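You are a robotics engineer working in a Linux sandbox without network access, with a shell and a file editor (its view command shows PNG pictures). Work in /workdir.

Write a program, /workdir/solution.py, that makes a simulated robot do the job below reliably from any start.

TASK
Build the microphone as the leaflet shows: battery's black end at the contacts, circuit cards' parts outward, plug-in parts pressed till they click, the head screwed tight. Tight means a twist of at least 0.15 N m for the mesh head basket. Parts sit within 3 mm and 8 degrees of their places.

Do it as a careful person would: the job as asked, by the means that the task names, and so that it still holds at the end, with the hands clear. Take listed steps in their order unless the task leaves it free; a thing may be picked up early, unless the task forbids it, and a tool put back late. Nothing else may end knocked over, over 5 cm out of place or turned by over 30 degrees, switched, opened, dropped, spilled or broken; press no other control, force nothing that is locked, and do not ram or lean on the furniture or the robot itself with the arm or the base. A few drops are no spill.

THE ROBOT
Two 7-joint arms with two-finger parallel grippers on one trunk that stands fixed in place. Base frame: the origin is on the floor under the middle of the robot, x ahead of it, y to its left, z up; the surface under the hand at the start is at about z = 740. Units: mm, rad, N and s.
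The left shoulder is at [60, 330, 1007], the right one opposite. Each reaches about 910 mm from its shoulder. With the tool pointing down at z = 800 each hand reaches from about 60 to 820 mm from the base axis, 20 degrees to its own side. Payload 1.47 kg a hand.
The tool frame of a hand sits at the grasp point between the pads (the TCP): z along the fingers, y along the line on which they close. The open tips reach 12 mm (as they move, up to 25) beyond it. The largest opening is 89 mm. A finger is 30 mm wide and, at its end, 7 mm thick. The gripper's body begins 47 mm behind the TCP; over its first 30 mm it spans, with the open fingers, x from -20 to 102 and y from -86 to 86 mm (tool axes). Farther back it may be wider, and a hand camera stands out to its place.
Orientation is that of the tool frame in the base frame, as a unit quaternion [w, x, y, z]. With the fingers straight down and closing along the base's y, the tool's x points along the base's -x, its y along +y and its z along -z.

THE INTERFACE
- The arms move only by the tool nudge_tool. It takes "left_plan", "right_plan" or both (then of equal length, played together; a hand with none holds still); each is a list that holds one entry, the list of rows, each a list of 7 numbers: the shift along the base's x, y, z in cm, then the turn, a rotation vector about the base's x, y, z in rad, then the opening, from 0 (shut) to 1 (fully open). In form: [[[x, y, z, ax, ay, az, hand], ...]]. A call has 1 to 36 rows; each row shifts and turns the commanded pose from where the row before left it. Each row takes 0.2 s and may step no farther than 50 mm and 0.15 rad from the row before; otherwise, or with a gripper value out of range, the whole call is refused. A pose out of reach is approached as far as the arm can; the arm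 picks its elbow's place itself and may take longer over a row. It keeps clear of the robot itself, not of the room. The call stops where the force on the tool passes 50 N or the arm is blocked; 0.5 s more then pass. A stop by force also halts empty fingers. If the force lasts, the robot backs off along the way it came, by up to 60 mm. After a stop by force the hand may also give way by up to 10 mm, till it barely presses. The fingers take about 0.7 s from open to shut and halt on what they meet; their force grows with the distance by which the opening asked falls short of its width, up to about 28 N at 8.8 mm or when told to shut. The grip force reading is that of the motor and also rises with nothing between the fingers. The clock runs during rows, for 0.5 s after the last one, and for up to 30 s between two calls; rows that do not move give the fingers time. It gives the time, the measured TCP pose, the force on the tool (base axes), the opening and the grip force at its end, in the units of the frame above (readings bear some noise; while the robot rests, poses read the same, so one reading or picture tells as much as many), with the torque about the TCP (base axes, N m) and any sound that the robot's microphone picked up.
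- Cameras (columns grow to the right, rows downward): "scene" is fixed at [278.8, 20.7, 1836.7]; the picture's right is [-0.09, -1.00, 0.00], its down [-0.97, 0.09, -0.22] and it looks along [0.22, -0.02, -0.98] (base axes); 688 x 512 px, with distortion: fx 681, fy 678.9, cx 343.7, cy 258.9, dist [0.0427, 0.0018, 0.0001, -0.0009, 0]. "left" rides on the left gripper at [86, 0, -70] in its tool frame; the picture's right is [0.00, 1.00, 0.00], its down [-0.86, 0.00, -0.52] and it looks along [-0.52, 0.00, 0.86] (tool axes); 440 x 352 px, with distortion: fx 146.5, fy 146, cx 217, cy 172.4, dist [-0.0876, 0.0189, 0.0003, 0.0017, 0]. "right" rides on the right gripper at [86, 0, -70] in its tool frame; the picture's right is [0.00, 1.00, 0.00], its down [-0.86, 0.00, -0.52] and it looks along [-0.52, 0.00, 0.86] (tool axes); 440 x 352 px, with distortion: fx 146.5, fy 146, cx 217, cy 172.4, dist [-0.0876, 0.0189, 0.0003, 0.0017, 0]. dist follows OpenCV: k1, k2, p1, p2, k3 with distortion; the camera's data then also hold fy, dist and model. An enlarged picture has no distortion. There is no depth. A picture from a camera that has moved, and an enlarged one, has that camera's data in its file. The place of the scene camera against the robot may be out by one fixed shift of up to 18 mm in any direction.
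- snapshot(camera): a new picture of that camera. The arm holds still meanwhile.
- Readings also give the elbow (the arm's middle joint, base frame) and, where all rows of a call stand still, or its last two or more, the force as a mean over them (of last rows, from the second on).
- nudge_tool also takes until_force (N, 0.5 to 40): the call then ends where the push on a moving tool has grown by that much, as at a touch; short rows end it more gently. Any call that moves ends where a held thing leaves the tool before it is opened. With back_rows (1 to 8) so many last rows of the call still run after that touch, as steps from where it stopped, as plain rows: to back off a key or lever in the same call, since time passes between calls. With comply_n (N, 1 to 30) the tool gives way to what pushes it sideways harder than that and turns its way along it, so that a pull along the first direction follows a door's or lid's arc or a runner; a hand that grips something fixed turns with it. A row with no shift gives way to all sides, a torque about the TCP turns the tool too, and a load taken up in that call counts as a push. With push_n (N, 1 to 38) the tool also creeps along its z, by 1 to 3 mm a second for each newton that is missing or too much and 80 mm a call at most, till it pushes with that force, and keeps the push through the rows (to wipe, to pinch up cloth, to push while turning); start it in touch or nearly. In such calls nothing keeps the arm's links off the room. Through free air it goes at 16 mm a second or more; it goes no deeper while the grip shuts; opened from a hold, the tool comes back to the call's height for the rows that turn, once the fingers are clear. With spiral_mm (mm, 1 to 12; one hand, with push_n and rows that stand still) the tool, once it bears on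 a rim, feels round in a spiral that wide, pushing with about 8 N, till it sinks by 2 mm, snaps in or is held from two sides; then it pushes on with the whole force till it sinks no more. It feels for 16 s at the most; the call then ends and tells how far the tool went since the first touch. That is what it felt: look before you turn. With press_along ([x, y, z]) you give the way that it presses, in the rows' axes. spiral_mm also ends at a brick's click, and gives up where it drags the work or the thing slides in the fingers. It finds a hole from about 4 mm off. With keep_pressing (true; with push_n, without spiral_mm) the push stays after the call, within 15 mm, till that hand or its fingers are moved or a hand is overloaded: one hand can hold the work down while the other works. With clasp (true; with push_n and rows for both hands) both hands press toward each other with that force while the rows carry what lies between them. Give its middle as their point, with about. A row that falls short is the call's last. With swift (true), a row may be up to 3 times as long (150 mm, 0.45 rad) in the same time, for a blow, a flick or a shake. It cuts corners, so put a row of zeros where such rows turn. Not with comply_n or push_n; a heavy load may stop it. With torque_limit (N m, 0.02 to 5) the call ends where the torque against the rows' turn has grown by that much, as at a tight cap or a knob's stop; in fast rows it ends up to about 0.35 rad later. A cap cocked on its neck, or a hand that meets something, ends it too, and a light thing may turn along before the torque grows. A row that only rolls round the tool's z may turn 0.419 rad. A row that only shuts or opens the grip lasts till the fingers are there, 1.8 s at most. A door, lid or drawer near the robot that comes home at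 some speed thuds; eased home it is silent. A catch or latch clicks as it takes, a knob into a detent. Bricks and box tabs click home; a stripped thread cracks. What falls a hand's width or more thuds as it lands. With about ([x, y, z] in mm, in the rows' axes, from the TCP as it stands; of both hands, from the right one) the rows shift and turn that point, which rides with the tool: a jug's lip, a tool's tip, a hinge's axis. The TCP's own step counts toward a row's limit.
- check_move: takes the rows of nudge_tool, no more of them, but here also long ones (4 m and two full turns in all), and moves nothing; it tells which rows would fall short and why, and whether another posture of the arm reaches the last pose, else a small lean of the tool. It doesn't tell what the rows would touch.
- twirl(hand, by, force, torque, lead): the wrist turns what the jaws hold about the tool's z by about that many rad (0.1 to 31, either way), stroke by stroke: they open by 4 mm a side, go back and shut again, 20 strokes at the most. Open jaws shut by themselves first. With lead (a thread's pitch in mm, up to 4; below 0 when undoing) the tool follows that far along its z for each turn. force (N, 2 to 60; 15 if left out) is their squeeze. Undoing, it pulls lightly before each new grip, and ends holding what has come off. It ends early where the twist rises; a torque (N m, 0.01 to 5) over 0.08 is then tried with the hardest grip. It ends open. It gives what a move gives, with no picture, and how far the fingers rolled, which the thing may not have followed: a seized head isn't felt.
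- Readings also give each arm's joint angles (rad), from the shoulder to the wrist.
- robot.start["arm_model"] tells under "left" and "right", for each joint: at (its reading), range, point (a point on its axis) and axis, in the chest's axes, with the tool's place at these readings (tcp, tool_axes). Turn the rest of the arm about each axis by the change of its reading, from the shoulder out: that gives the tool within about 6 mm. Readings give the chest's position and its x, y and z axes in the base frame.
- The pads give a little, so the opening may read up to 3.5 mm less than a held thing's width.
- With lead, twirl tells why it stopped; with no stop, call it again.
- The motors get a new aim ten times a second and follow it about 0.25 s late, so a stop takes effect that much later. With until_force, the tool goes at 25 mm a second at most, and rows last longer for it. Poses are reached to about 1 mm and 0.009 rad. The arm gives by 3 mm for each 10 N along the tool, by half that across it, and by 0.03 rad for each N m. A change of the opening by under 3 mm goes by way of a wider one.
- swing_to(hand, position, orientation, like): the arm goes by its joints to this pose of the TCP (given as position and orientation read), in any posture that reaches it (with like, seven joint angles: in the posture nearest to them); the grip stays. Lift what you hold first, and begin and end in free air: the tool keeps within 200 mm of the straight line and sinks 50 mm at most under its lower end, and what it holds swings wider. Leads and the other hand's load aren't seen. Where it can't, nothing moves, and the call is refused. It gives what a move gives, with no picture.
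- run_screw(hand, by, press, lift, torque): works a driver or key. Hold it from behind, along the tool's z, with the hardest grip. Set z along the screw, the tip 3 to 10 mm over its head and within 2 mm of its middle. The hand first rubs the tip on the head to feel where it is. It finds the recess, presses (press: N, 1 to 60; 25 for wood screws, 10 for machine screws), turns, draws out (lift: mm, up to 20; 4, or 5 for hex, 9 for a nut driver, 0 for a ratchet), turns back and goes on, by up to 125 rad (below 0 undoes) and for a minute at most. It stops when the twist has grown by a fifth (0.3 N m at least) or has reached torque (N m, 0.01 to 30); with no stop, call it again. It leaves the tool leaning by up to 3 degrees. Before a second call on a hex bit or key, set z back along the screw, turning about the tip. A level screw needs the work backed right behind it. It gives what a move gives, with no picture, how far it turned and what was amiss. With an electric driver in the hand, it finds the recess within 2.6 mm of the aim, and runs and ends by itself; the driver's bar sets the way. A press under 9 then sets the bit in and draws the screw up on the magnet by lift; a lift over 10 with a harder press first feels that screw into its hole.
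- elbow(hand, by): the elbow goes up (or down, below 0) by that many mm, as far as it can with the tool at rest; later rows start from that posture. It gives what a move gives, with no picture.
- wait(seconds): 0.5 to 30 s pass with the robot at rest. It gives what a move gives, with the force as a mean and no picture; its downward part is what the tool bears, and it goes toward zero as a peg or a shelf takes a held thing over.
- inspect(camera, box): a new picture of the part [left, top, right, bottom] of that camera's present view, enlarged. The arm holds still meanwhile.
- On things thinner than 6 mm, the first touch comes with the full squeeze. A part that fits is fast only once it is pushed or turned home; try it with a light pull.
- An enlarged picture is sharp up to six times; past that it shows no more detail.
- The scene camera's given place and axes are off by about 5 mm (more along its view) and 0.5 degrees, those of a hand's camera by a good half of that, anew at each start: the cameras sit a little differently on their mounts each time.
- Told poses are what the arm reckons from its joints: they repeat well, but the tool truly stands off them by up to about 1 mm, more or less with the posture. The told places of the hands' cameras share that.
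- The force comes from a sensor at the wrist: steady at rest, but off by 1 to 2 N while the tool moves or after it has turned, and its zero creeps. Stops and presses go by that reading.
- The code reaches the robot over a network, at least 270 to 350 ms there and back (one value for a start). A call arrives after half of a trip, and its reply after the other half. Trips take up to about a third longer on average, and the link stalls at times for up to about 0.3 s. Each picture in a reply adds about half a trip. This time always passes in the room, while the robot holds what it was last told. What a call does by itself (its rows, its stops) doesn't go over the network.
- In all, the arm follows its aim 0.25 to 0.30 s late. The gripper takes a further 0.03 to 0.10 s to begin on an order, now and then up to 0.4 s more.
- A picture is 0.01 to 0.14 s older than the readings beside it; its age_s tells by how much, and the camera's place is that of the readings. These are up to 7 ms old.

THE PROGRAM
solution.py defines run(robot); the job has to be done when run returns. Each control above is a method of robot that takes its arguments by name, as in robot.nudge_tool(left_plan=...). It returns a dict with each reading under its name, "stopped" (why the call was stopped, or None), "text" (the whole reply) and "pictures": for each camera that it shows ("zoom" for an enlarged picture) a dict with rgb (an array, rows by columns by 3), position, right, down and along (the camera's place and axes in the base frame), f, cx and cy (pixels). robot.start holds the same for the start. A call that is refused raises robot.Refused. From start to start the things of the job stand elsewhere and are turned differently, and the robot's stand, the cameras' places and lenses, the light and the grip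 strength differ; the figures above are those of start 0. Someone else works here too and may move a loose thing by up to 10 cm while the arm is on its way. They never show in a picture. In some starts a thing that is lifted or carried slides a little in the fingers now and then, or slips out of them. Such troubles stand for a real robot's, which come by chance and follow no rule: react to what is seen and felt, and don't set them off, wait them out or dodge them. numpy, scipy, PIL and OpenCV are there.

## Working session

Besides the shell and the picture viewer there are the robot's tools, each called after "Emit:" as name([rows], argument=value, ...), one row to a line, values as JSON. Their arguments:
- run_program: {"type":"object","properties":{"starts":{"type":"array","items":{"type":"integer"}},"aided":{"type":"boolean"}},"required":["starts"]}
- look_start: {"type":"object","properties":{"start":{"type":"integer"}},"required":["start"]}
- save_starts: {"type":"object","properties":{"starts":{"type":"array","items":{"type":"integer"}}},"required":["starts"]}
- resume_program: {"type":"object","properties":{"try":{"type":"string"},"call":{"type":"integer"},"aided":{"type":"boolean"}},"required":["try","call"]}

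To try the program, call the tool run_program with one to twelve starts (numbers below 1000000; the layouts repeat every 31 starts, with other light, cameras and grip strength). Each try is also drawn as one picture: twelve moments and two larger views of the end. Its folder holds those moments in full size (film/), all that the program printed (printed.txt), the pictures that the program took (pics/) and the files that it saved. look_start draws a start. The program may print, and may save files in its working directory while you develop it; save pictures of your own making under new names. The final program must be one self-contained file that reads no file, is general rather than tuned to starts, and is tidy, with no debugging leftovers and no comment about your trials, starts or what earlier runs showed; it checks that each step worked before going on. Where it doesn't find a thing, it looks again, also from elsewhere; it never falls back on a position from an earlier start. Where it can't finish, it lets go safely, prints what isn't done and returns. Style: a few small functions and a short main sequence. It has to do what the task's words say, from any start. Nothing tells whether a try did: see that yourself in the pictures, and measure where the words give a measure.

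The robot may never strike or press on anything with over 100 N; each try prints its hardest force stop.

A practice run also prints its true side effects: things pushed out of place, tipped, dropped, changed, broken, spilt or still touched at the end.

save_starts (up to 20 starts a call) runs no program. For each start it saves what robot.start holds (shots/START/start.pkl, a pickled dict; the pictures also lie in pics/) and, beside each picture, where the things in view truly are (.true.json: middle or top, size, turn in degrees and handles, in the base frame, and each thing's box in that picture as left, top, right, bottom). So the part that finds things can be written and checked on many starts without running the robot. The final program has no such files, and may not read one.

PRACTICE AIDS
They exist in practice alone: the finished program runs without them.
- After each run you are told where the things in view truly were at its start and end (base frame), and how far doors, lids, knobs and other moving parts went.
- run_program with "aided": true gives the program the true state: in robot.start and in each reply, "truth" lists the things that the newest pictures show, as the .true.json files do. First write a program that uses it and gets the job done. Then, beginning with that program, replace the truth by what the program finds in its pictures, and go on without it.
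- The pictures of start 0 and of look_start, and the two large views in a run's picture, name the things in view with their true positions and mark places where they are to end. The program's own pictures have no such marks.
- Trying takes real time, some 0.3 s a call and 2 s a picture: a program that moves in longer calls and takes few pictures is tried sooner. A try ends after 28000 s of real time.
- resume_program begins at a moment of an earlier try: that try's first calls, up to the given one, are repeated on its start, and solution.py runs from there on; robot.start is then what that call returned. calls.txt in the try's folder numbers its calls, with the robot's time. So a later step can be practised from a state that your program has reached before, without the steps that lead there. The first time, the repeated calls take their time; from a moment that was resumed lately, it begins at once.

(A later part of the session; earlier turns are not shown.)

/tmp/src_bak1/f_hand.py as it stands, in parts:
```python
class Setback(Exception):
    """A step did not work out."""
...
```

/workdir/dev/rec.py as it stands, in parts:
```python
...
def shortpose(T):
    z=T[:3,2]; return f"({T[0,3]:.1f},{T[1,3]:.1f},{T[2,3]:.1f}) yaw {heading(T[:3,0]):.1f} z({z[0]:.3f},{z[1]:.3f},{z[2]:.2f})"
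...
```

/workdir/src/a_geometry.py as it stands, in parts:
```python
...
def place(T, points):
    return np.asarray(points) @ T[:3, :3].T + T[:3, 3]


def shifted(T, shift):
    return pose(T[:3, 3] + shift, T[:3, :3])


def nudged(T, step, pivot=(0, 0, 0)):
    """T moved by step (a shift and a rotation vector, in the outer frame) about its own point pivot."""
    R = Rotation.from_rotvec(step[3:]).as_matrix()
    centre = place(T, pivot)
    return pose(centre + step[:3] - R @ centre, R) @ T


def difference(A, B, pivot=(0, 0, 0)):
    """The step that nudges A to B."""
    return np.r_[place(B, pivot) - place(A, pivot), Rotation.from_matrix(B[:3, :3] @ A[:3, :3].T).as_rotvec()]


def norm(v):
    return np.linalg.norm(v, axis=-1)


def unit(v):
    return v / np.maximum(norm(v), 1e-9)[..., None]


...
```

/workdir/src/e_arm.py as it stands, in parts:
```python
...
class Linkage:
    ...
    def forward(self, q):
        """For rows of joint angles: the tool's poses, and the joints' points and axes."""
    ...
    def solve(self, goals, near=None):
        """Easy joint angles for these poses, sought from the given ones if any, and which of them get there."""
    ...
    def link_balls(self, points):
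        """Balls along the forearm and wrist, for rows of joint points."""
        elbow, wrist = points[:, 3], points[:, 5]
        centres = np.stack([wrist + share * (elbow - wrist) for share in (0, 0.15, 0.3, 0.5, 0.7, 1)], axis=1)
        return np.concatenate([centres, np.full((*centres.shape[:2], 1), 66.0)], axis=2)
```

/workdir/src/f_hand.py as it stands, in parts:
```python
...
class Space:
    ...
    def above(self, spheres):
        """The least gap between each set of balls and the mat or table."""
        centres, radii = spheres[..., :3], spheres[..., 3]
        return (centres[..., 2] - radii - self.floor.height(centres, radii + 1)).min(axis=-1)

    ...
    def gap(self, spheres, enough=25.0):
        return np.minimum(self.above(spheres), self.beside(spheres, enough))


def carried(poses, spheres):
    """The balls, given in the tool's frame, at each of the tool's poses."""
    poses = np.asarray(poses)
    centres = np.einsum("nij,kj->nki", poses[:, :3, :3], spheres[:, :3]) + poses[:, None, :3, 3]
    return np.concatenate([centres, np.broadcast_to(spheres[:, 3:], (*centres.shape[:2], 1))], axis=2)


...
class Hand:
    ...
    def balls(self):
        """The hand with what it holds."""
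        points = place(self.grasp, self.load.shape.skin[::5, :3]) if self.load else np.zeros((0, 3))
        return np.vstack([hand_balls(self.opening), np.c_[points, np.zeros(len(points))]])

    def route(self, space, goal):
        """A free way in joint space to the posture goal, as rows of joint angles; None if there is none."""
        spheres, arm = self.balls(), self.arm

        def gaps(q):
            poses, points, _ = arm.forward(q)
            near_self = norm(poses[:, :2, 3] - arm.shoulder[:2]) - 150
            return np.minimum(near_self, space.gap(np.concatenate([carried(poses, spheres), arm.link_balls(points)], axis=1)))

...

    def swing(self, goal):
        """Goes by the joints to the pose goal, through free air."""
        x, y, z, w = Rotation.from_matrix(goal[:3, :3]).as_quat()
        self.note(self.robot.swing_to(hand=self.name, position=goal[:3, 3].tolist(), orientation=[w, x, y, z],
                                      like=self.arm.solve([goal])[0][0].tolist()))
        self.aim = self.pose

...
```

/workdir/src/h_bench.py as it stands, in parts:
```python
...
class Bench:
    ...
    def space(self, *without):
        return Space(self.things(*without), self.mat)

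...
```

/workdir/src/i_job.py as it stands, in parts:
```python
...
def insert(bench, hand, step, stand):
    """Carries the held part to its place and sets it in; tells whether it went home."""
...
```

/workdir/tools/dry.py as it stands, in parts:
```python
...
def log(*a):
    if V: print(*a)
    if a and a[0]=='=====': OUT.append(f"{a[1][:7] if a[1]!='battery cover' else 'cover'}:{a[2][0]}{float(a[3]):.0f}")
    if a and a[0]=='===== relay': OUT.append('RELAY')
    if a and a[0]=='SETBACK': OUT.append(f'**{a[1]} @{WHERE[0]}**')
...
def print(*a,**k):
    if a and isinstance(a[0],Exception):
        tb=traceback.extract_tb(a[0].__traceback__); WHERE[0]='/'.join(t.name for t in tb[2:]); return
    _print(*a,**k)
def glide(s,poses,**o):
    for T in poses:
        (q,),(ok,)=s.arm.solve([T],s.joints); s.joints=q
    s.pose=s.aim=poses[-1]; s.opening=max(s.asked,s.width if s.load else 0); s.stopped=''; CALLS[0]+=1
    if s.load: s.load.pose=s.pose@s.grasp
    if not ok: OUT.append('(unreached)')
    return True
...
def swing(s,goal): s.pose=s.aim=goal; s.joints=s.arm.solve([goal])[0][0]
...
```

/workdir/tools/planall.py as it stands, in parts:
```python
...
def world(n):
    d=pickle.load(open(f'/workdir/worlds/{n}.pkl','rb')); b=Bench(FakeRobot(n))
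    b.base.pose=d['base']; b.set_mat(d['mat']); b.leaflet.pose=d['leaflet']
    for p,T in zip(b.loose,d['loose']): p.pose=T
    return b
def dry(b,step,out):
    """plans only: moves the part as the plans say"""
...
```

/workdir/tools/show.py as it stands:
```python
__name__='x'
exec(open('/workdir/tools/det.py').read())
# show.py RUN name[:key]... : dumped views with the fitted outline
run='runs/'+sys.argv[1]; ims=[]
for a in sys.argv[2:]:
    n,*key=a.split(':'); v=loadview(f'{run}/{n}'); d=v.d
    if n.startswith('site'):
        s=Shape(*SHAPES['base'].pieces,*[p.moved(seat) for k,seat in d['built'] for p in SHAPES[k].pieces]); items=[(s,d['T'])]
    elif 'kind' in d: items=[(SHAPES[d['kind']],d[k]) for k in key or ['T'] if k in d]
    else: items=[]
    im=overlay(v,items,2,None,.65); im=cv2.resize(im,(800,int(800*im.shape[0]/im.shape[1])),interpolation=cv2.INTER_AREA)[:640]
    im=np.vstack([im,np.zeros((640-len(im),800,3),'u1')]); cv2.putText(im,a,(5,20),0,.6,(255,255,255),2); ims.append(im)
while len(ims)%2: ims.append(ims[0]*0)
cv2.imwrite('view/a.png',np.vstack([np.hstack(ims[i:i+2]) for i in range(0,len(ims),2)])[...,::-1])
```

```bash
cd /workdir && python3 - <<'E'
s=open('src/f_hand.py').read()
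a=s.index('    def route(self'); b=s.index('    def swing(self')
s=s[:a]+'''    def gaps(self, space, q):
        """How much room the arm and its load have in each of these postures."""
        poses, points, _ = self.arm.forward(q)
        spheres = np.concatenate([carried(poses, self.balls()), self.arm.link_balls(points)], axis=1)
        return np.minimum(norm(poses[:, :2, 3] - self.arm.shoulder[:2]) - 150, space.gap(spheres))

    def ways(self, space, ends):
        """Ways in joint space between two postures, as rows of joint angles; the likeliest first."""
        poses = self.arm.forward(ends)[0]
        low = space.above(carried(poses, self.balls()))
        wanted = np.maximum(min(0.6 * norm(poses[0, :3, 3] - poses[1, :3, 3]) - 40, 70 if self.load else 110) - low, 0)

        @functools.cache
        def raised(end, lift):
            inward = unit((self.arm.shoulder - poses[end, :3, 3]) * [1, 1, 0])
            goals = [shifted(poses[end], lift * (Z + share * inward)) for share in (0, 0.3, 0.6, 1)]
            options, ok = self.arm.solve(goals, ends[end])
            return options[ok.argmax()]

        lifts = sorted(itertools.product((0, 50, 110, 180, 260), repeat=2), key=lambda pair: np.abs(pair - wanted).sum())
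        for detour, (first, last) in itertools.product((False, True), lifts):
            stops = [ends[0], raised(0, first), raised(1, last), ends[1]]
            if detour:
                stops.insert(2, np.r_[(stops[1][0] + stops[2][0]) / 2, -0.4, 0, 2.0, 0, 1.5, (stops[1][6] + stops[2][6]) / 2])
            yield np.vstack([np.linspace(a, b, int(np.abs((b - a) / [1, 1, 1, 1, 2, 2, 3]).max() / 0.015) + 2)
                             for a, b in zip(stops, stops[1:])])

    def route(self, space, goal):
        """A way to the posture goal with ample room, or else the least cramped one that will do."""
        ends = np.array([self.arm.solve([self.pose], self.joints)[0][0], goal])
        end_gaps, end_places, options = self.gaps(space, ends), self.arm.forward(ends)[0][:, :3, 3], []
        for way in self.ways(space, ends):
            from_ends = norm(self.arm.forward(way)[0][:, None, :3, 3] - end_places)
            least = np.minimum(5, (end_gaps - 3 + 0.03 * from_ends).min(axis=1))
            if np.all(self.gaps(space, way[::5]) >= least[::5]):
                gaps = self.gaps(space, way)
                lack = (np.minimum(18, (np.minimum(end_gaps, 18) - 3 + 0.15 * from_ends).min(axis=1)) - gaps).max()
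                if lack <= 0:
                    return way
                options += [(lack + len(way) / 30, way)] * bool(np.all(gaps >= least))
        if not options:
            raise Setback("no free way for the %s hand" % self.name)
        log('   cramped route', min(o[0] for o in options)) #DEV
        return min(options, key=lambda option: option[0])[1]

    def rows_along(self, space, way, goal):
        """Poses along a way in joint space, from the present aim to goal; the less room, the slower."""
        poses = self.arm.forward(way)[0]
        start, end = difference(poses[0], self.aim), difference(poses[-1], goal)
        poses = [nudged(T, start + share * (end - start)) for T, share in zip(poses, np.linspace(0, 1, len(way)))]
        speeds = np.clip(self.gaps(space, way) / 25, 0.4, 1) ** 2 * (0.75 if self.load else 1.0)
        cost = [max(norm(change[:3]) / 42, norm(change[3:]) / 0.13, np.abs(b - a).max() / 0.16) / speed
                for change, a, b, speed in zip(map(difference, poses, poses[1:]), way, way[1:], speeds)]
        spent = np.r_[0, np.cumsum(cost)]
        marks = np.interp(np.linspace(0, spent[-1], int(spent[-1]) + 2)[1:], spent, np.arange(len(way)))
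        return [nudged(poses[k], (mark - k) * difference(poses[k], poses[k + 1]))
                for mark, k in zip(marks, np.minimum(marks.astype(int), len(way) - 2))]

    def travel(self, space, goal, like=None):
        """Goes round the things to the pose goal, in an easy posture or in one like this."""
        (joints,), (reached,) = self.arm.solve([goal], like)
        for _ in range(3 * reached):
            done = self.glide(self.rows_along(space, self.route(space, joints), goal))
            log('   went', done, self.joints, 'wrist off' if np.abs(self.joints - joints)[4:].max() > 0.8 else '') #DEV
            if done:
                return
            if self.stopped:
                break
        raise Setback("the %s hand did not get through: %s" % (self.name, self.stopped or "out of reach"))

'''+s[b:]
open('src/f_hand.py','w').write(s)
E
export OMP_NUM_THREADS=1 OPENBLAS_NUM_THREADS=1; N=4 timeout 500 python3 tools/dry.py 12:5:6 9:5:6 9:13:14 1:5:6; grep -n "\[49[4-9] \|\[50[0-7] " runs/025_start9/log.txt | cut -c1-250; grep -A14 "^\[451 " runs/025_start13/log.txt | cut -c1-200; tail -30 runs/025_start13/trace.txt | head -0; grep "^45[5-9] \|^46[0-4] " runs/025_start13/trace.txt | cut -c1-220
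```

```text
12 frame:l1 4s
9 frame:l1 2s
9 basket:r1 screw:r25 8s
1 frame:l1 2s
408:[494 874s 965r] SEAT deck [0.84 0.81] [-0.45 -0.71  1.79 -0.48 -0.47  0.11] TRUE off [ 0.3  -0.01  1.6 ] yaw 1 tilt 0 foot 131
409:[494 874s 965r] STATE 10 at call 494
410:[494 874s 969r] ===== saddle right 5.5 17.8 [  0.   -10.11  18.01] lean 30 slope 60 37.8
411:[494 874s 969r]    route False 0 50 [ 0.48  0.7  -0.09  1.16 -0.19  1.19  1.24] [ 1.52  0.91 -0.18  1.45 -0.87  1.34  2.32]
412:[495 882s 972r]     nudge_tool {} {'right hand out of reach, approached as far as the arm can': 'row 12 (row 12: the arm would meet the other arm; short by 28.0 mm and 0.07 rad)'}
413:[495 882s 972r]    short [-23.19  10.37 -49.26   0.    -0.06   0.04] [ 1.53  0.82 -0.28  1.46 -0.76  1.33  2.16]
414:[495 882s 972r]    went False [ 1.53  0.82 -0.28  1.46 -0.76  1.33  2.16] 
415:[495 882s 972r]    route False 0 0 [ 1.49  0.81 -0.21  1.45 -0.8   1.36  2.18] [ 1.52  0.91 -0.18  1.45 -0.87  1.34  2.32]
416:[496 883s 973r]     nudge_tool {} {'right hand out of reach, approached as far as the arm can': 'row 1 (row 1: the arm would meet the other arm; short by 24.0 mm and 0.035 rad)'}
417:[496 883s 973r]    short [-22.79  10.17 -47.96  -0.    -0.06   0.04] [ 1.54  0.81 -0.28  1.46 -0.76  1.33  2.18]
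418:[496 883s 973r]    went False [ 1.54  0.81 -0.28  1.46 -0.76  1.33  2.18] 
419:[496 883s 973r]    route False 0 0 [ 1.48  0.81 -0.21  1.46 -0.81  1.36  2.2 ] [ 1.52  0.91 -0.18  1.45 -0.87  1.34  2.32]
420:[497 884s 973r]     nudge_tool {} {'right hand out of reach, approached as far as the arm can': 'row 1 (row 1: the arm would meet the other arm; short by 26.0 mm and 0.035 rad)'}
421:[497 884s 973r]    short [-22.79  10.27 -47.66  -0.01  -0.06   0.04] [ 1.54  0.81 -0.28  1.47 -0.76  1.33  2.18]
422:[497 884s 973r]    went False [ 1.54  0.81 -0.28  1.47 -0.76  1.33  2.18] 
423:[497 884s 973r] SETBACK the right hand did not get through: out of reach
424:[497 884s 977r] ===== saddle right 6.5 17.8 [ 0.    0.72 26.15] lean 60 slope 30 37.8
425:[497 884s 977r]    route False 0 0 [ 1.48  0.81 -0.2   1.46 -0.81  1.36  2.2 ] [ 1.15  0.8  -0.13  1.34 -0.5   1.07 -1.34]
426:[498 892s 982r]    went True [ 0.89  0.81  0.27  1.31 -0.79  1.18 -1.22] 
427:[500 893s 984r]    route False 0 0 [ 1.11  0.8  -0.07  1.33 -0.54  1.08 -1.32] [ 1.25  0.88 -0.13  1.32 -0.49  1.05 -1.22]
428:[501 895s 985r]    went True [ 0.98  0.9   0.27  1.3  -0.81  1.17 -1.09] 
429:[502 895s 989r] examine saddle ['1457/0.70', '1457/0.70', '856/0.37', '582/0.32', '417/0.19', '406/0.18', '163/0.07', '181/0.10', '444/0.20'] (449.8,197.4,747.0) yaw -118.6 z(-0.878,0.479,-0.00) [-1.55  1.72  0.03  0.53 -0.28 -0.75]
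430:[503 898s 992r]    arrive miss [-0.08  0.08 -0.06]
431:[504 900s 993r] at part [ 0.69 -0.21  0.35] [0.1 0.  0.2]
432:[507 903s 997r] hold 0.76 0.58 18.1 [ 0.05 -0.01  0.05 -0.07 -0.05  0.14] [ 1.47 -0.    1.12 -0.03  7.56  0.08]
433:[507 903s 999r] SETBACK no free way for the right hand
434:[507 903s 1000r] SETBACK no free way for the right hand
435:[507 903s 1002r] SETBACK no free way for the right hand
436:[507 903s 1008r] relay spot [502.1   13.   748.88] onward 30 of 37 1.055388025094549
437:[507 903s 1008r] ===== relay saddle 6.3 slope 30
438:[507 903s 1009r]    route False 50 50 [ 1.2   0.87 -0.07  1.33 -0.54  1.06 -1.2 ] [ 0.96  0.65 -0.1   1.64 -0.48  1.09 -0.95]
[451 794s 855r] examine card ['1014/0.37'] (734.6,175.3,748.9) yaw -90.3 z(-0.042,-0.006,1.00) [-0.77  0.49  0.29  0.39 -0.43 -0.06]
[452 796s 856r]    arrive miss [ 0.44 -0.93  1.6 ]
[453 799s 857r]    arrive miss [-0.2   1.   -1.71]
[454 800s 857r]    arrive miss [ 0.1  -0.03  0.06]
[455 802s 858r] at part [-0.58 -0.28 -0.3 ] [-0.2  0.3  0.2]
[459 805s 863r] hold 0.00 0.67 1.9 [ 0.03 -0.02  0.03  0.06  0.05 -0.03] [20.41 -0.27 19.5   0.29 53.02  0.17]
[459 805s 863r] relay spot [509.17   5.46 748.81] onward 12 of 24 11.394238314010321
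[459 805s 864r] relay spot [538.83 -84.65 748.84] onward 12 of 24 11.393990684936108
[459 805s 865r] relay spot [599.23  20.12 748.74] onward 8 of 24 11.397310128931254
[459 805s 866r] relay spot [524.51  95.4  748.75] onward 8 of 24 11.468363673921232
[459 805s 866r]    route False 50 50 [-0.17  1.01  0.17  1.15  0.95  1.28 -2.12] [ 0.63  0.41  0.    1.85  0.    0.87 -1.99]
[460 813s 871r]    went True [ 1.39  0.61 -0.89  1.83  0.56  0.98 -2.37] 
[461 816s 873r]     nudge_tool {'until_force': 4} {'stopped': 'stopped in row 9 (left hand): the force on the tool changed by as much as was asked; the c'}
[463 819s 875r]    route False 180 0 [ 0.68  0.43 -0.06  1.87  0.03  0.84 -2.02] [ 0.24  0.05 -0.01  1.39 -0.06  1.45  0.23]
[464 825s 878r]    went True [ 1.45  0.53 -1.75  1.36  0.59  1.58 -0.15] 
455 l 4 [  0.33 -17.26 -10.1 ] {'until_force': 6} -> [731.3 185.9 820.2] F [-0.2  0.3  0.2] T [ 0.   -0.01  0.02] 21.6  
456 l 1 [0. 0. 0.] {} -> [731.7 186.2 820.5] F [-0.1  0.2  0.1] T [ 0.01 -0.03  0.05] 1.9  
457 l 4 [ 0.  0. 22.] {'until_force': 8} -> [731.6 186.2 842.3] F [-0.1  0.3  0.1] T [0.   0.   0.01] 1.9  
460 l 19 [-222.71 -180.72    4.63] {} -> [509.5   5.6 847.2] F [0.  0.4 0.3] T [-0.06  0.02 -0.01] 1.9  
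461 l 12 [  0.     0.   -71.81] {'until_force': 4} -> [509.1   5.3 805.6] F [-0.2  0.1  0.4] T [-0.01 -0.02  0.  ] 1.9  stopped in row 9 (left hand): the force on the tool changed by as much as was asked; the commanded p
462 l 1 [0. 0. 0.] {} -> [509.2   5.1 806.1] F [-0.2  0.2  0.4] T [-0.02 -0.03  0.  ] 12.0  
463 l 3 [ 0.    0.   27.17] {} -> [509.    5.  833.8] F [-0.5  0.1 -0.1] T [-0.02 -0.08  0.  ] 12.0  
464 l 25 [ 70.9  214.7  367.23] {} -> [ 579.7  219.6 1200.8] F [ 0.1 -0.3  0.2] T [0.03 0.04 0.02] 12.0  
```

```bash
cd /workdir && export OMP_NUM_THREADS=1 OPENBLAS_NUM_THREADS=1; python3 tools/show.py 025_start13 hold_459:T:T1 exam_451_1; cat > /tmp/t.py <<'E'
exec(open('/workdir/tools/dry.py').read())
for n in (5,11):
    b=world(n); print(n,shortpose(b.base.pose),[p.centre for p in b.loose if p.kind=='card'],place(b.base.pose,[0,40,0]))
b=world(9); L,R=b.hands
import re
txt=open('/workdir/runs/025_start9/log.txt').read().split('\n')
for l in txt[330:412]:
    if 'went' in l or '=====' in l: print(l[:120])
E
python3 /tmp/t.py; grep -n "went" runs/025_start9/log.txt | sed -n 1,12p | cut -c1-120
```

```text
5 (731.9,-161.3,748.2) yaw 175.9 z(-0.010,-0.008,1.00) [array([734.37, 150.38, 780.08]), array([734.35, 225.38, 780.07])] [ 729.09 -201.15  747.87]
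11 (644.7,-162.0,743.1) yaw -90.5 z(0.002,-0.007,1.00) [array([726.5 ,  98.83, 779.13]), array([727.2 , 173.83, 779.03])] [ 684.7  -162.29  743.04]
[422 731s 834r]     nudge_tool {'push_n': 10.0, 'press_along': [0, 0, -1], 'spiral_mm': 3} {'stopped': 'stopped in row 8
[427 743s 842r]    went True [ 1.11  0.65 -2.58  2.03  0.33  1.68 -0.4 ] 
[428 749s 845r]    went True [ 0.25  0.9   0.17  0.79 -0.14  1.46  0.35] 
[436 765s 863r] ===== tube left 0.8 48 [ 0.   -8.61 33.09] lean 30 slope 30 68
[437 772s 866r]    went True [-0.69 -0.56 -0.31  2.05 -0.17  1.61  0.18] 
[438 778s 870r]    went True [ 0.78  0.81 -0.57  1.69  0.27  0.3   0.43] 
[441 783s 873r]    went True [ 0.56  1.03 -0.49  1.23  0.28  0.48  0.39] 
[450 798s 886r]    went True [ 0.62  0.53 -0.07  1.65  0.32  0.46 -0.44] 
[453 801s 890r]    went True [ 0.62  0.78 -0.08  1.16  0.26  0.69 -0.34] 
[465 817s 917r] ===== deck right 1.4 43 [ 1.   -1.    6.46] lean 15 slope 15 63
[466 828s 921r]    went True [-0.33 -0.64 -0.52  2.04 -0.31  1.67  0.34] 
[467 835s 925r]    went True [ 0.4   0.71  0.3   1.57 -0.22  0.64 -0.1 ] 
[470 840s 928r]    went True [ 0.52  1.07  0.27  0.99 -0.23  0.85 -0.11] 
[478 857s 944r]    went True [ 0.65  0.62 -0.17  1.36 -0.17  1.11  1.34] 
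[481 860s 947r]    went True [ 0.52  0.73 -0.18  1.16 -0.13  1.17  1.2 ] 
[494 874s 969r] ===== saddle right 5.5 17.8 [  0.   -10.11  18.01] lean 30 slope 60 37.8
3:[37 41s 60r]    went True [-0.33 -0.63 -0.53  2.04 -0.3   1.67  0.34] 
5:[38 46s 63r]    went True [ 0.25  0.54  0.06  1.52 -0.07  0.89 -1.45] 
7:[40 50s 65r]    went True [ 0.39  0.46 -0.21  1.75  0.14  0.68 -0.08] 
9:[42 54s 67r]    went True [ 0.52  0.6  -0.51  1.5   0.38  0.94  1.27] 
12:[44 60s 71r]    went True [-0.03 -0.77 -0.66  2.02 -0.45  1.75  0.5 ] 
14:[45 65s 74r]    went True [ 0.28  0.51 -0.34  1.6   0.2   0.88 -1.6 ] 
16:[47 73s 78r]    went True [ 0.52  0.55 -0.8   1.78  0.73  0.62  1.01] 
19:[49 78s 81r]    went True [ 0.1  -0.84 -0.7   2.01 -0.52  1.8   0.6 ] 
21:[50 81s 83r]    went True [ 0.57 -0.37 -0.22  1.8  -0.18  1.46  0.35] 
23:[51 85s 85r]    went True [ 0.74 -0.4  -0.35  1.81 -0.23  1.47  0.4 ] 
30:[86 137s 255r]    went True [ 0.1  -0.84 -0.7   2.01 -0.52  1.8   0.59] 
32:[87 140s 257r]    went True [ 0.61 -0.02 -0.2   2.58  0.11  0.59  0.25] 
```

View /workdir/view/a.png

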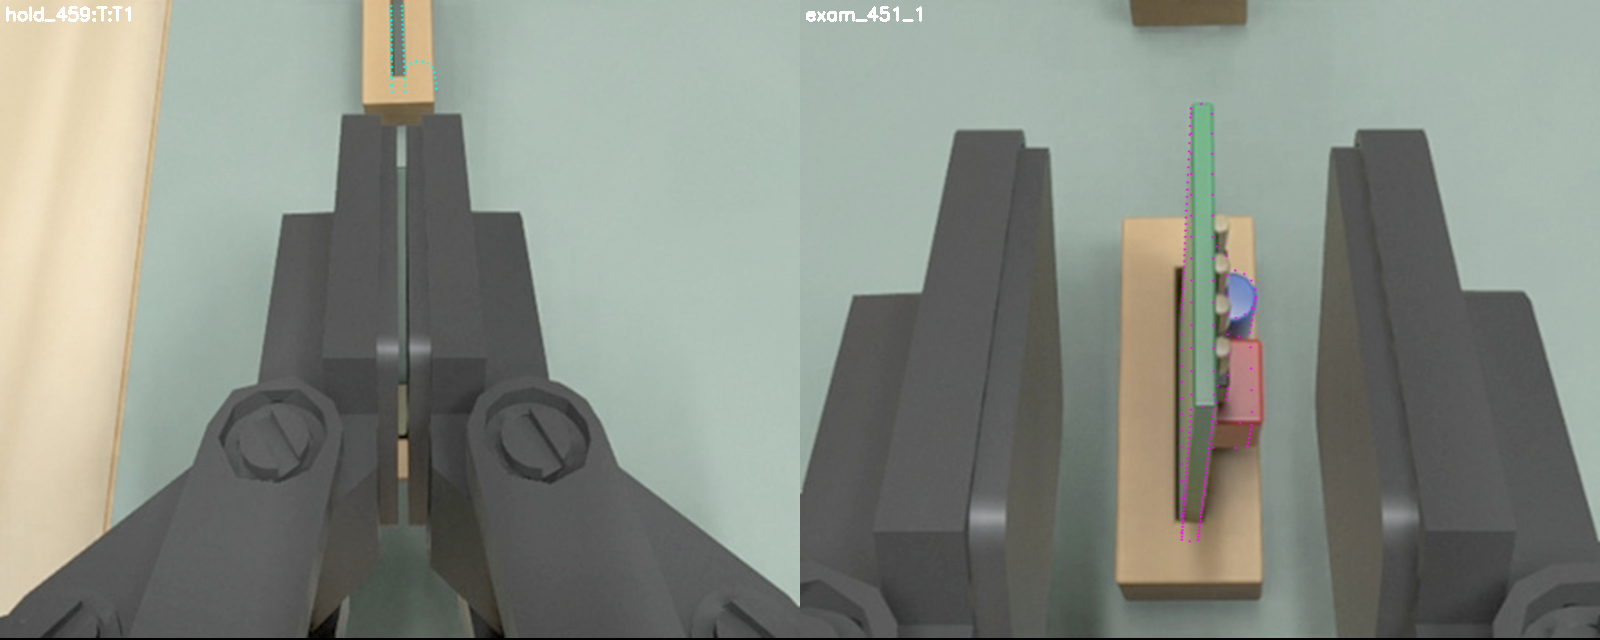

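```bash
cd /workdir && ls && wc -l src/* dev/* tools/* 2>/dev/null; cat build.sh; cat dev/exp2.py; cat dev/rec.py
```

```text
__pycache__
build.sh
dev
log.txt
pics
runs
shots
solution.py
src
start0
tools
view
worlds
   243 src/a_geometry.py
   182 src/b_shapes.py
   187 src/c_fit.py
   288 src/d_find.py
   126 src/e_arm.py
   282 src/f_hand.py
   186 src/g_plan.py
   212 src/h_bench.py
   467 src/i_job.py
    29 dev/collect.py
     6 dev/collect2.py
    70 dev/exp1.py
    27 dev/exp2.py
    21 dev/exp3.py
    17 dev/exp4.py
    30 dev/grip.py
    80 dev/lib0.py
    74 dev/rec.py
    48 dev/studio.py
    26 dev/tour.py
    21 tools/crops.py
    28 tools/det.py
     2 tools/detall.sh
    58 tools/dry.py
    19 tools/lay.py
    74 tools/lib.py
     5 tools/mkworld.py
     5 tools/mkworld2.py
    15 tools/mont.py
    22 tools/parts.py
    33 tools/planall.py
    31 tools/rect.py
    14 tools/show.py
     2 tools/showlog.sh
     9 tools/st.py
    19 tools/surv.py
  2958 total
#!/bin/bash
# build.sh FILE... : sources, the recorder and the given development files make solution.py; without files, the final program
cd /workdir
if [ $# -gt 0 ]; then cat src/*.py dev/rec.py "$@" > solution.py; else cat src/*.py | grep -v '#DEV' > solution.py; fi
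python3 -m py_compile solution.py
def press_test(bench,step):
    seat=bench.base.pose@step.seat; s=SHAPES[step.kind]; top=s.size[2]
    off={'battery':(0,-2),'card':(0,0),'brass ring':(0,-30),'rubber ring':(0,-25),'tube':(0,-28)}[step.kind]
    space=bench.space(); tools=np.array([seat@pose((*off,top+tip(0)+25))@turn(Z,y)@turn(Y,l)@DOWN for y in (90,270,0,180)[2*(step.kind!='battery'):] for l in (0,)])
    opts=[(h,*reach_costs(h,space,tools,10)) for h in bench.hands]
    h,c,j=min(opts,key=lambda o:o[1].min()); k=c.argmin()
    if not np.isfinite(c[k]): return log('PRESS none')
    bench.use(h); h.travel(space,shifted(tools[k],10*Z),j[k]); h.grip(0); h.heard=''
    h.line(shifted(h.aim,-42*Z),4,until_force=3); z0=h.pose[2,3]; out=[]
    for f in (8,16,25,4): h.push(f); out.append((f,round(h.pose[2,3]-z0,1),h.heard))
    log('PRESS',step.kind,'touch at %.1f'%(z0-tip(0)-seat[2,3]-top),out); h.line(shifted(h.aim,40*Z)); h.view(seat[None,:3,3],50); log('   after',truthrel(step.kind,step.seat))
def run(robot):
    robot=Rec(robot); done=0
    try:
        if RESUME: bench,first=load_state(robot,RESUME)
        else:
            START[0]={k:v for k,v in robot.start.items() if k!='truth'}; bench,first=Bench(robot),0
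            persist(bench,prepare)
        for k,step in list(enumerate(STEPS))[first:UPTO]:
            save_state(bench,k); build(bench,step); done=k+1
            if PRESS and step.kind in('battery','card','brass ring') and robot.start['left_position'][0]*10%2<1.5:
                try: press_test(bench,step)
                except Setback as e: log('PRESS failed',e)
        persist(bench,withdraw)
    except Exception as e: log(traceback.format_exc()[-1500:]); print('FAILED',repr(e)[:200])
    print('done',done,'calls',CALLS[0],'sim',SIMT[0],'real',round(time.time()-T0),'cpu',round(time.process_time()),'MB',resource.getrusage(0).ru_maxrss//1000)
RESUME=None; UPTO=15; PRESS=True
# ---- development only
import pickle, time, os, traceback
from PIL import Image
np.set_printoptions(precision=2,suppress=True,linewidth=200)
np.set_printoptions(legacy='1.25')
import resource; TRACE=open('trace.txt','w'); TILES=[]; LOG=open('log.txt','w'); T0=time.time(); CALLS=[0]; TRUTH={}; SIMT=[0]
def log(*a): print(f'[{CALLS[0]} {SIMT[0]:.0f}s {time.time()-T0:.0f}r]',*a,file=LOG,flush=True)
def shortpose(T):
    z=T[:3,2]; return f"({T[0,3]:.1f},{T[1,3]:.1f},{T[2,3]:.1f}) yaw {heading(T[:3,0]):.1f} z({z[0]:.3f},{z[1]:.3f},{z[2]:.2f})"
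class Rec:
    def __init__(s,r): s.r=r; s.start=r.start; s.Refused=r.Refused; s.take(r.start)
    def take(s,r):
        SIMT[0]=r.get('t',SIMT[0])
        seen={}
        for t in r.get('truth') or []: seen.setdefault(t['name'],[]).append(t)
        TRUTH.update(seen)
    def __getattr__(s,n):
        f=getattr(s.r,n)
        def g(**k):
            r=f(**k); CALLS[0]+=1; s.take(r)
            if n in('nudge_tool',):
                h='left' if 'left_plan' in k else 'right'; rows=np.array(k[h+'_plan'][0])
                print(CALLS[0],h[0],len(rows),rows[:,:3].sum(0)*10,{a:b for a,b in k.items() if 'plan' not in a and a!='press_along'},'->',np.array(r[h+'_position']),'F',np.array(r[h+'_wrist_force']),'T',np.array(r[h+'_wrist_torque']),r[h+'_opening'],r.get('heard') or '',(r.get('stopped') or '')[:200],file=TRACE,flush=True)
            extra={a:b for a,b in r.items() if not a.startswith(('left_','right_','chest','left j','right j')) and a not in('text','t','pictures','truth','taken') and b and n not in('inspect',) and not a.startswith('stopped in')}; extra={a:(b[:90] if a=='stopped' else b) for a,b in extra.items()}
            if extra: log('   ',n,{a:b for a,b in k.items() if 'plan' not in a and a not in('like','position','orientation')},extra)
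            return r
        return g
def dumpview(v,name,**more):
    cv2.imwrite(name+'.jpg',v.rgb[...,::-1],[1,96,cv2.IMWRITE_JPEG_SAMPLING_FACTOR,cv2.IMWRITE_JPEG_SAMPLING_FACTOR_444])
    pickle.dump(dict(camera=v.camera,f=v.f,centre=v.centre,tool=v.tool,opening=v.opening,truth=dict(TRUTH),**more),open(name+'.pkl','wb'))
KINDS={'microphone desk base':'base','rubber damping ring':'rubber ring','preamp circuit card':'card','microphone body tube':'tube','brass trim ring':'brass ring','nine volt battery':'battery','microphone frame':'frame','capsule deck':'deck','capsule saddle':'saddle','microphone capsule':'capsule','mesh head basket':'basket','battery cover':'battery cover','gain knob':'gain knob','mute button cap':'mute cap','pop filter':'pop filter'}
def truepose(t):
    s=SHAPES[KINDS[t['name']]]; c=s.centre.copy()
    T=pose(t['centre'])@turn(Z,t['yaw'])
    if t['tilt']>45: T=T@turn(X,90)
    return T@pose(-c)
def trueworld(truth):
    th=[Thing(KINDS[t['name']],truepose(t)) for t in truth if t['name'] in KINDS]
    p=[t for t in th if t.kind=='pop filter'][0]; b=[t for t in th if t.kind=='brass ring'][0]; c=[t for t in th if t.kind=='card']
    far=max(c,key=lambda t:t.pose[1,3]); yaw=heading(p.pose[:3,3]-far.pose[:3,3])-heading(np.array([655,-35,0]))
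    M=turn(Z,yaw); M[:3,3]=b.pose[:3,3]-place(M,[185,5,0]); M[2,3]=749
    th+=[Thing('holders',M),Thing('leaflet',M@pose((50,200,-9)))]
    return th,M
BUILT=[]
def truthof(kind): return [t for n,l in TRUTH.items() for t in l if KINDS.get(n)==kind]
def offtruth(p):
    ts=truthof(p.kind)
    if p.pose is None: return ' NONE'
    if not ts: return ''
    t=min(ts,key=lambda t:norm(p.centre-t['centre'])); e=norm(p.centre-t['centre']); dt=angle(p.pose[:3,2],Z)
    if p.kind in REVERSIBLE: dt=min(dt,180-dt)
    return f" (BAD e{e:.0f} t{dt-t['tilt']:.0f})" if e>4 or abs(dt-t['tilt'])>7 else ''
def truthrel(kind,seat):
    b=truthof('base')
    if not b or not truthof(kind): return ''
    B=truepose(b[0]); S=B@seat; c=place(S,SHAPES[kind].centre); t=min(truthof(kind),key=lambda t:norm(c-t['centre']))
    return f"TRUE off {t['centre']-c} yaw {(t['yaw']-heading(S[:3,0])+45)%90-45:.0f} tilt {t['tilt']} foot {t['foot_top_z'][0]-B[2,3]:.0f}"
def save_state(bench,k):
    """all of the bench as plain data"""
    th=lambda t:(t.kind,t.pose,t.quality)
    d=dict(step=k,base=bench.base.pose,holders=bench.holders.pose,leaflet=bench.leaflet.pose,loose=[th(t) for t in bench.loose],built=BUILT,surveys=bench.surveys,
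           parked=[h.name for h in bench.parked],hands=[dict(mount=h.mount,white=h.white,aim=h.aim,asked=h.asked) for h in bench.hands],start=START[0],calls=CALLS[0],held={bench.loose.index(p):T for p,T in bench.in_holders.items()})
    pickle.dump(d,open(f'state_{k}.pkl','wb')); log('STATE',k,'at call',CALLS[0])
START=[None]
def load_state(robot,path):
    d=pickle.load(open(path,'rb')); now=robot.start; START[0]=robot.start=d['start']; CALLS[0]=d['calls']
    b=Bench(robot); b.base.pose,b.holders.pose,b.leaflet.pose,b.surveys=d['base'],d['holders'],d['leaflet'],d['surveys']
    b.loose=[Thing(k,T) for k,T,q in d['loose']]; b.parked=set()
    b.in_holders={b.loose[k]:T for k,T in d['held'].items()}
    for kind,seat in d['built']: t=Thing(kind); b.loose.append(t); b.build_in(t,seat)
    now=robot.wait(seconds=0.5)
    for h,e in zip(b.hands,d['hands']): h.__dict__.update(e); h.note(now)
    b.stale=False
    return b,d['step']
```

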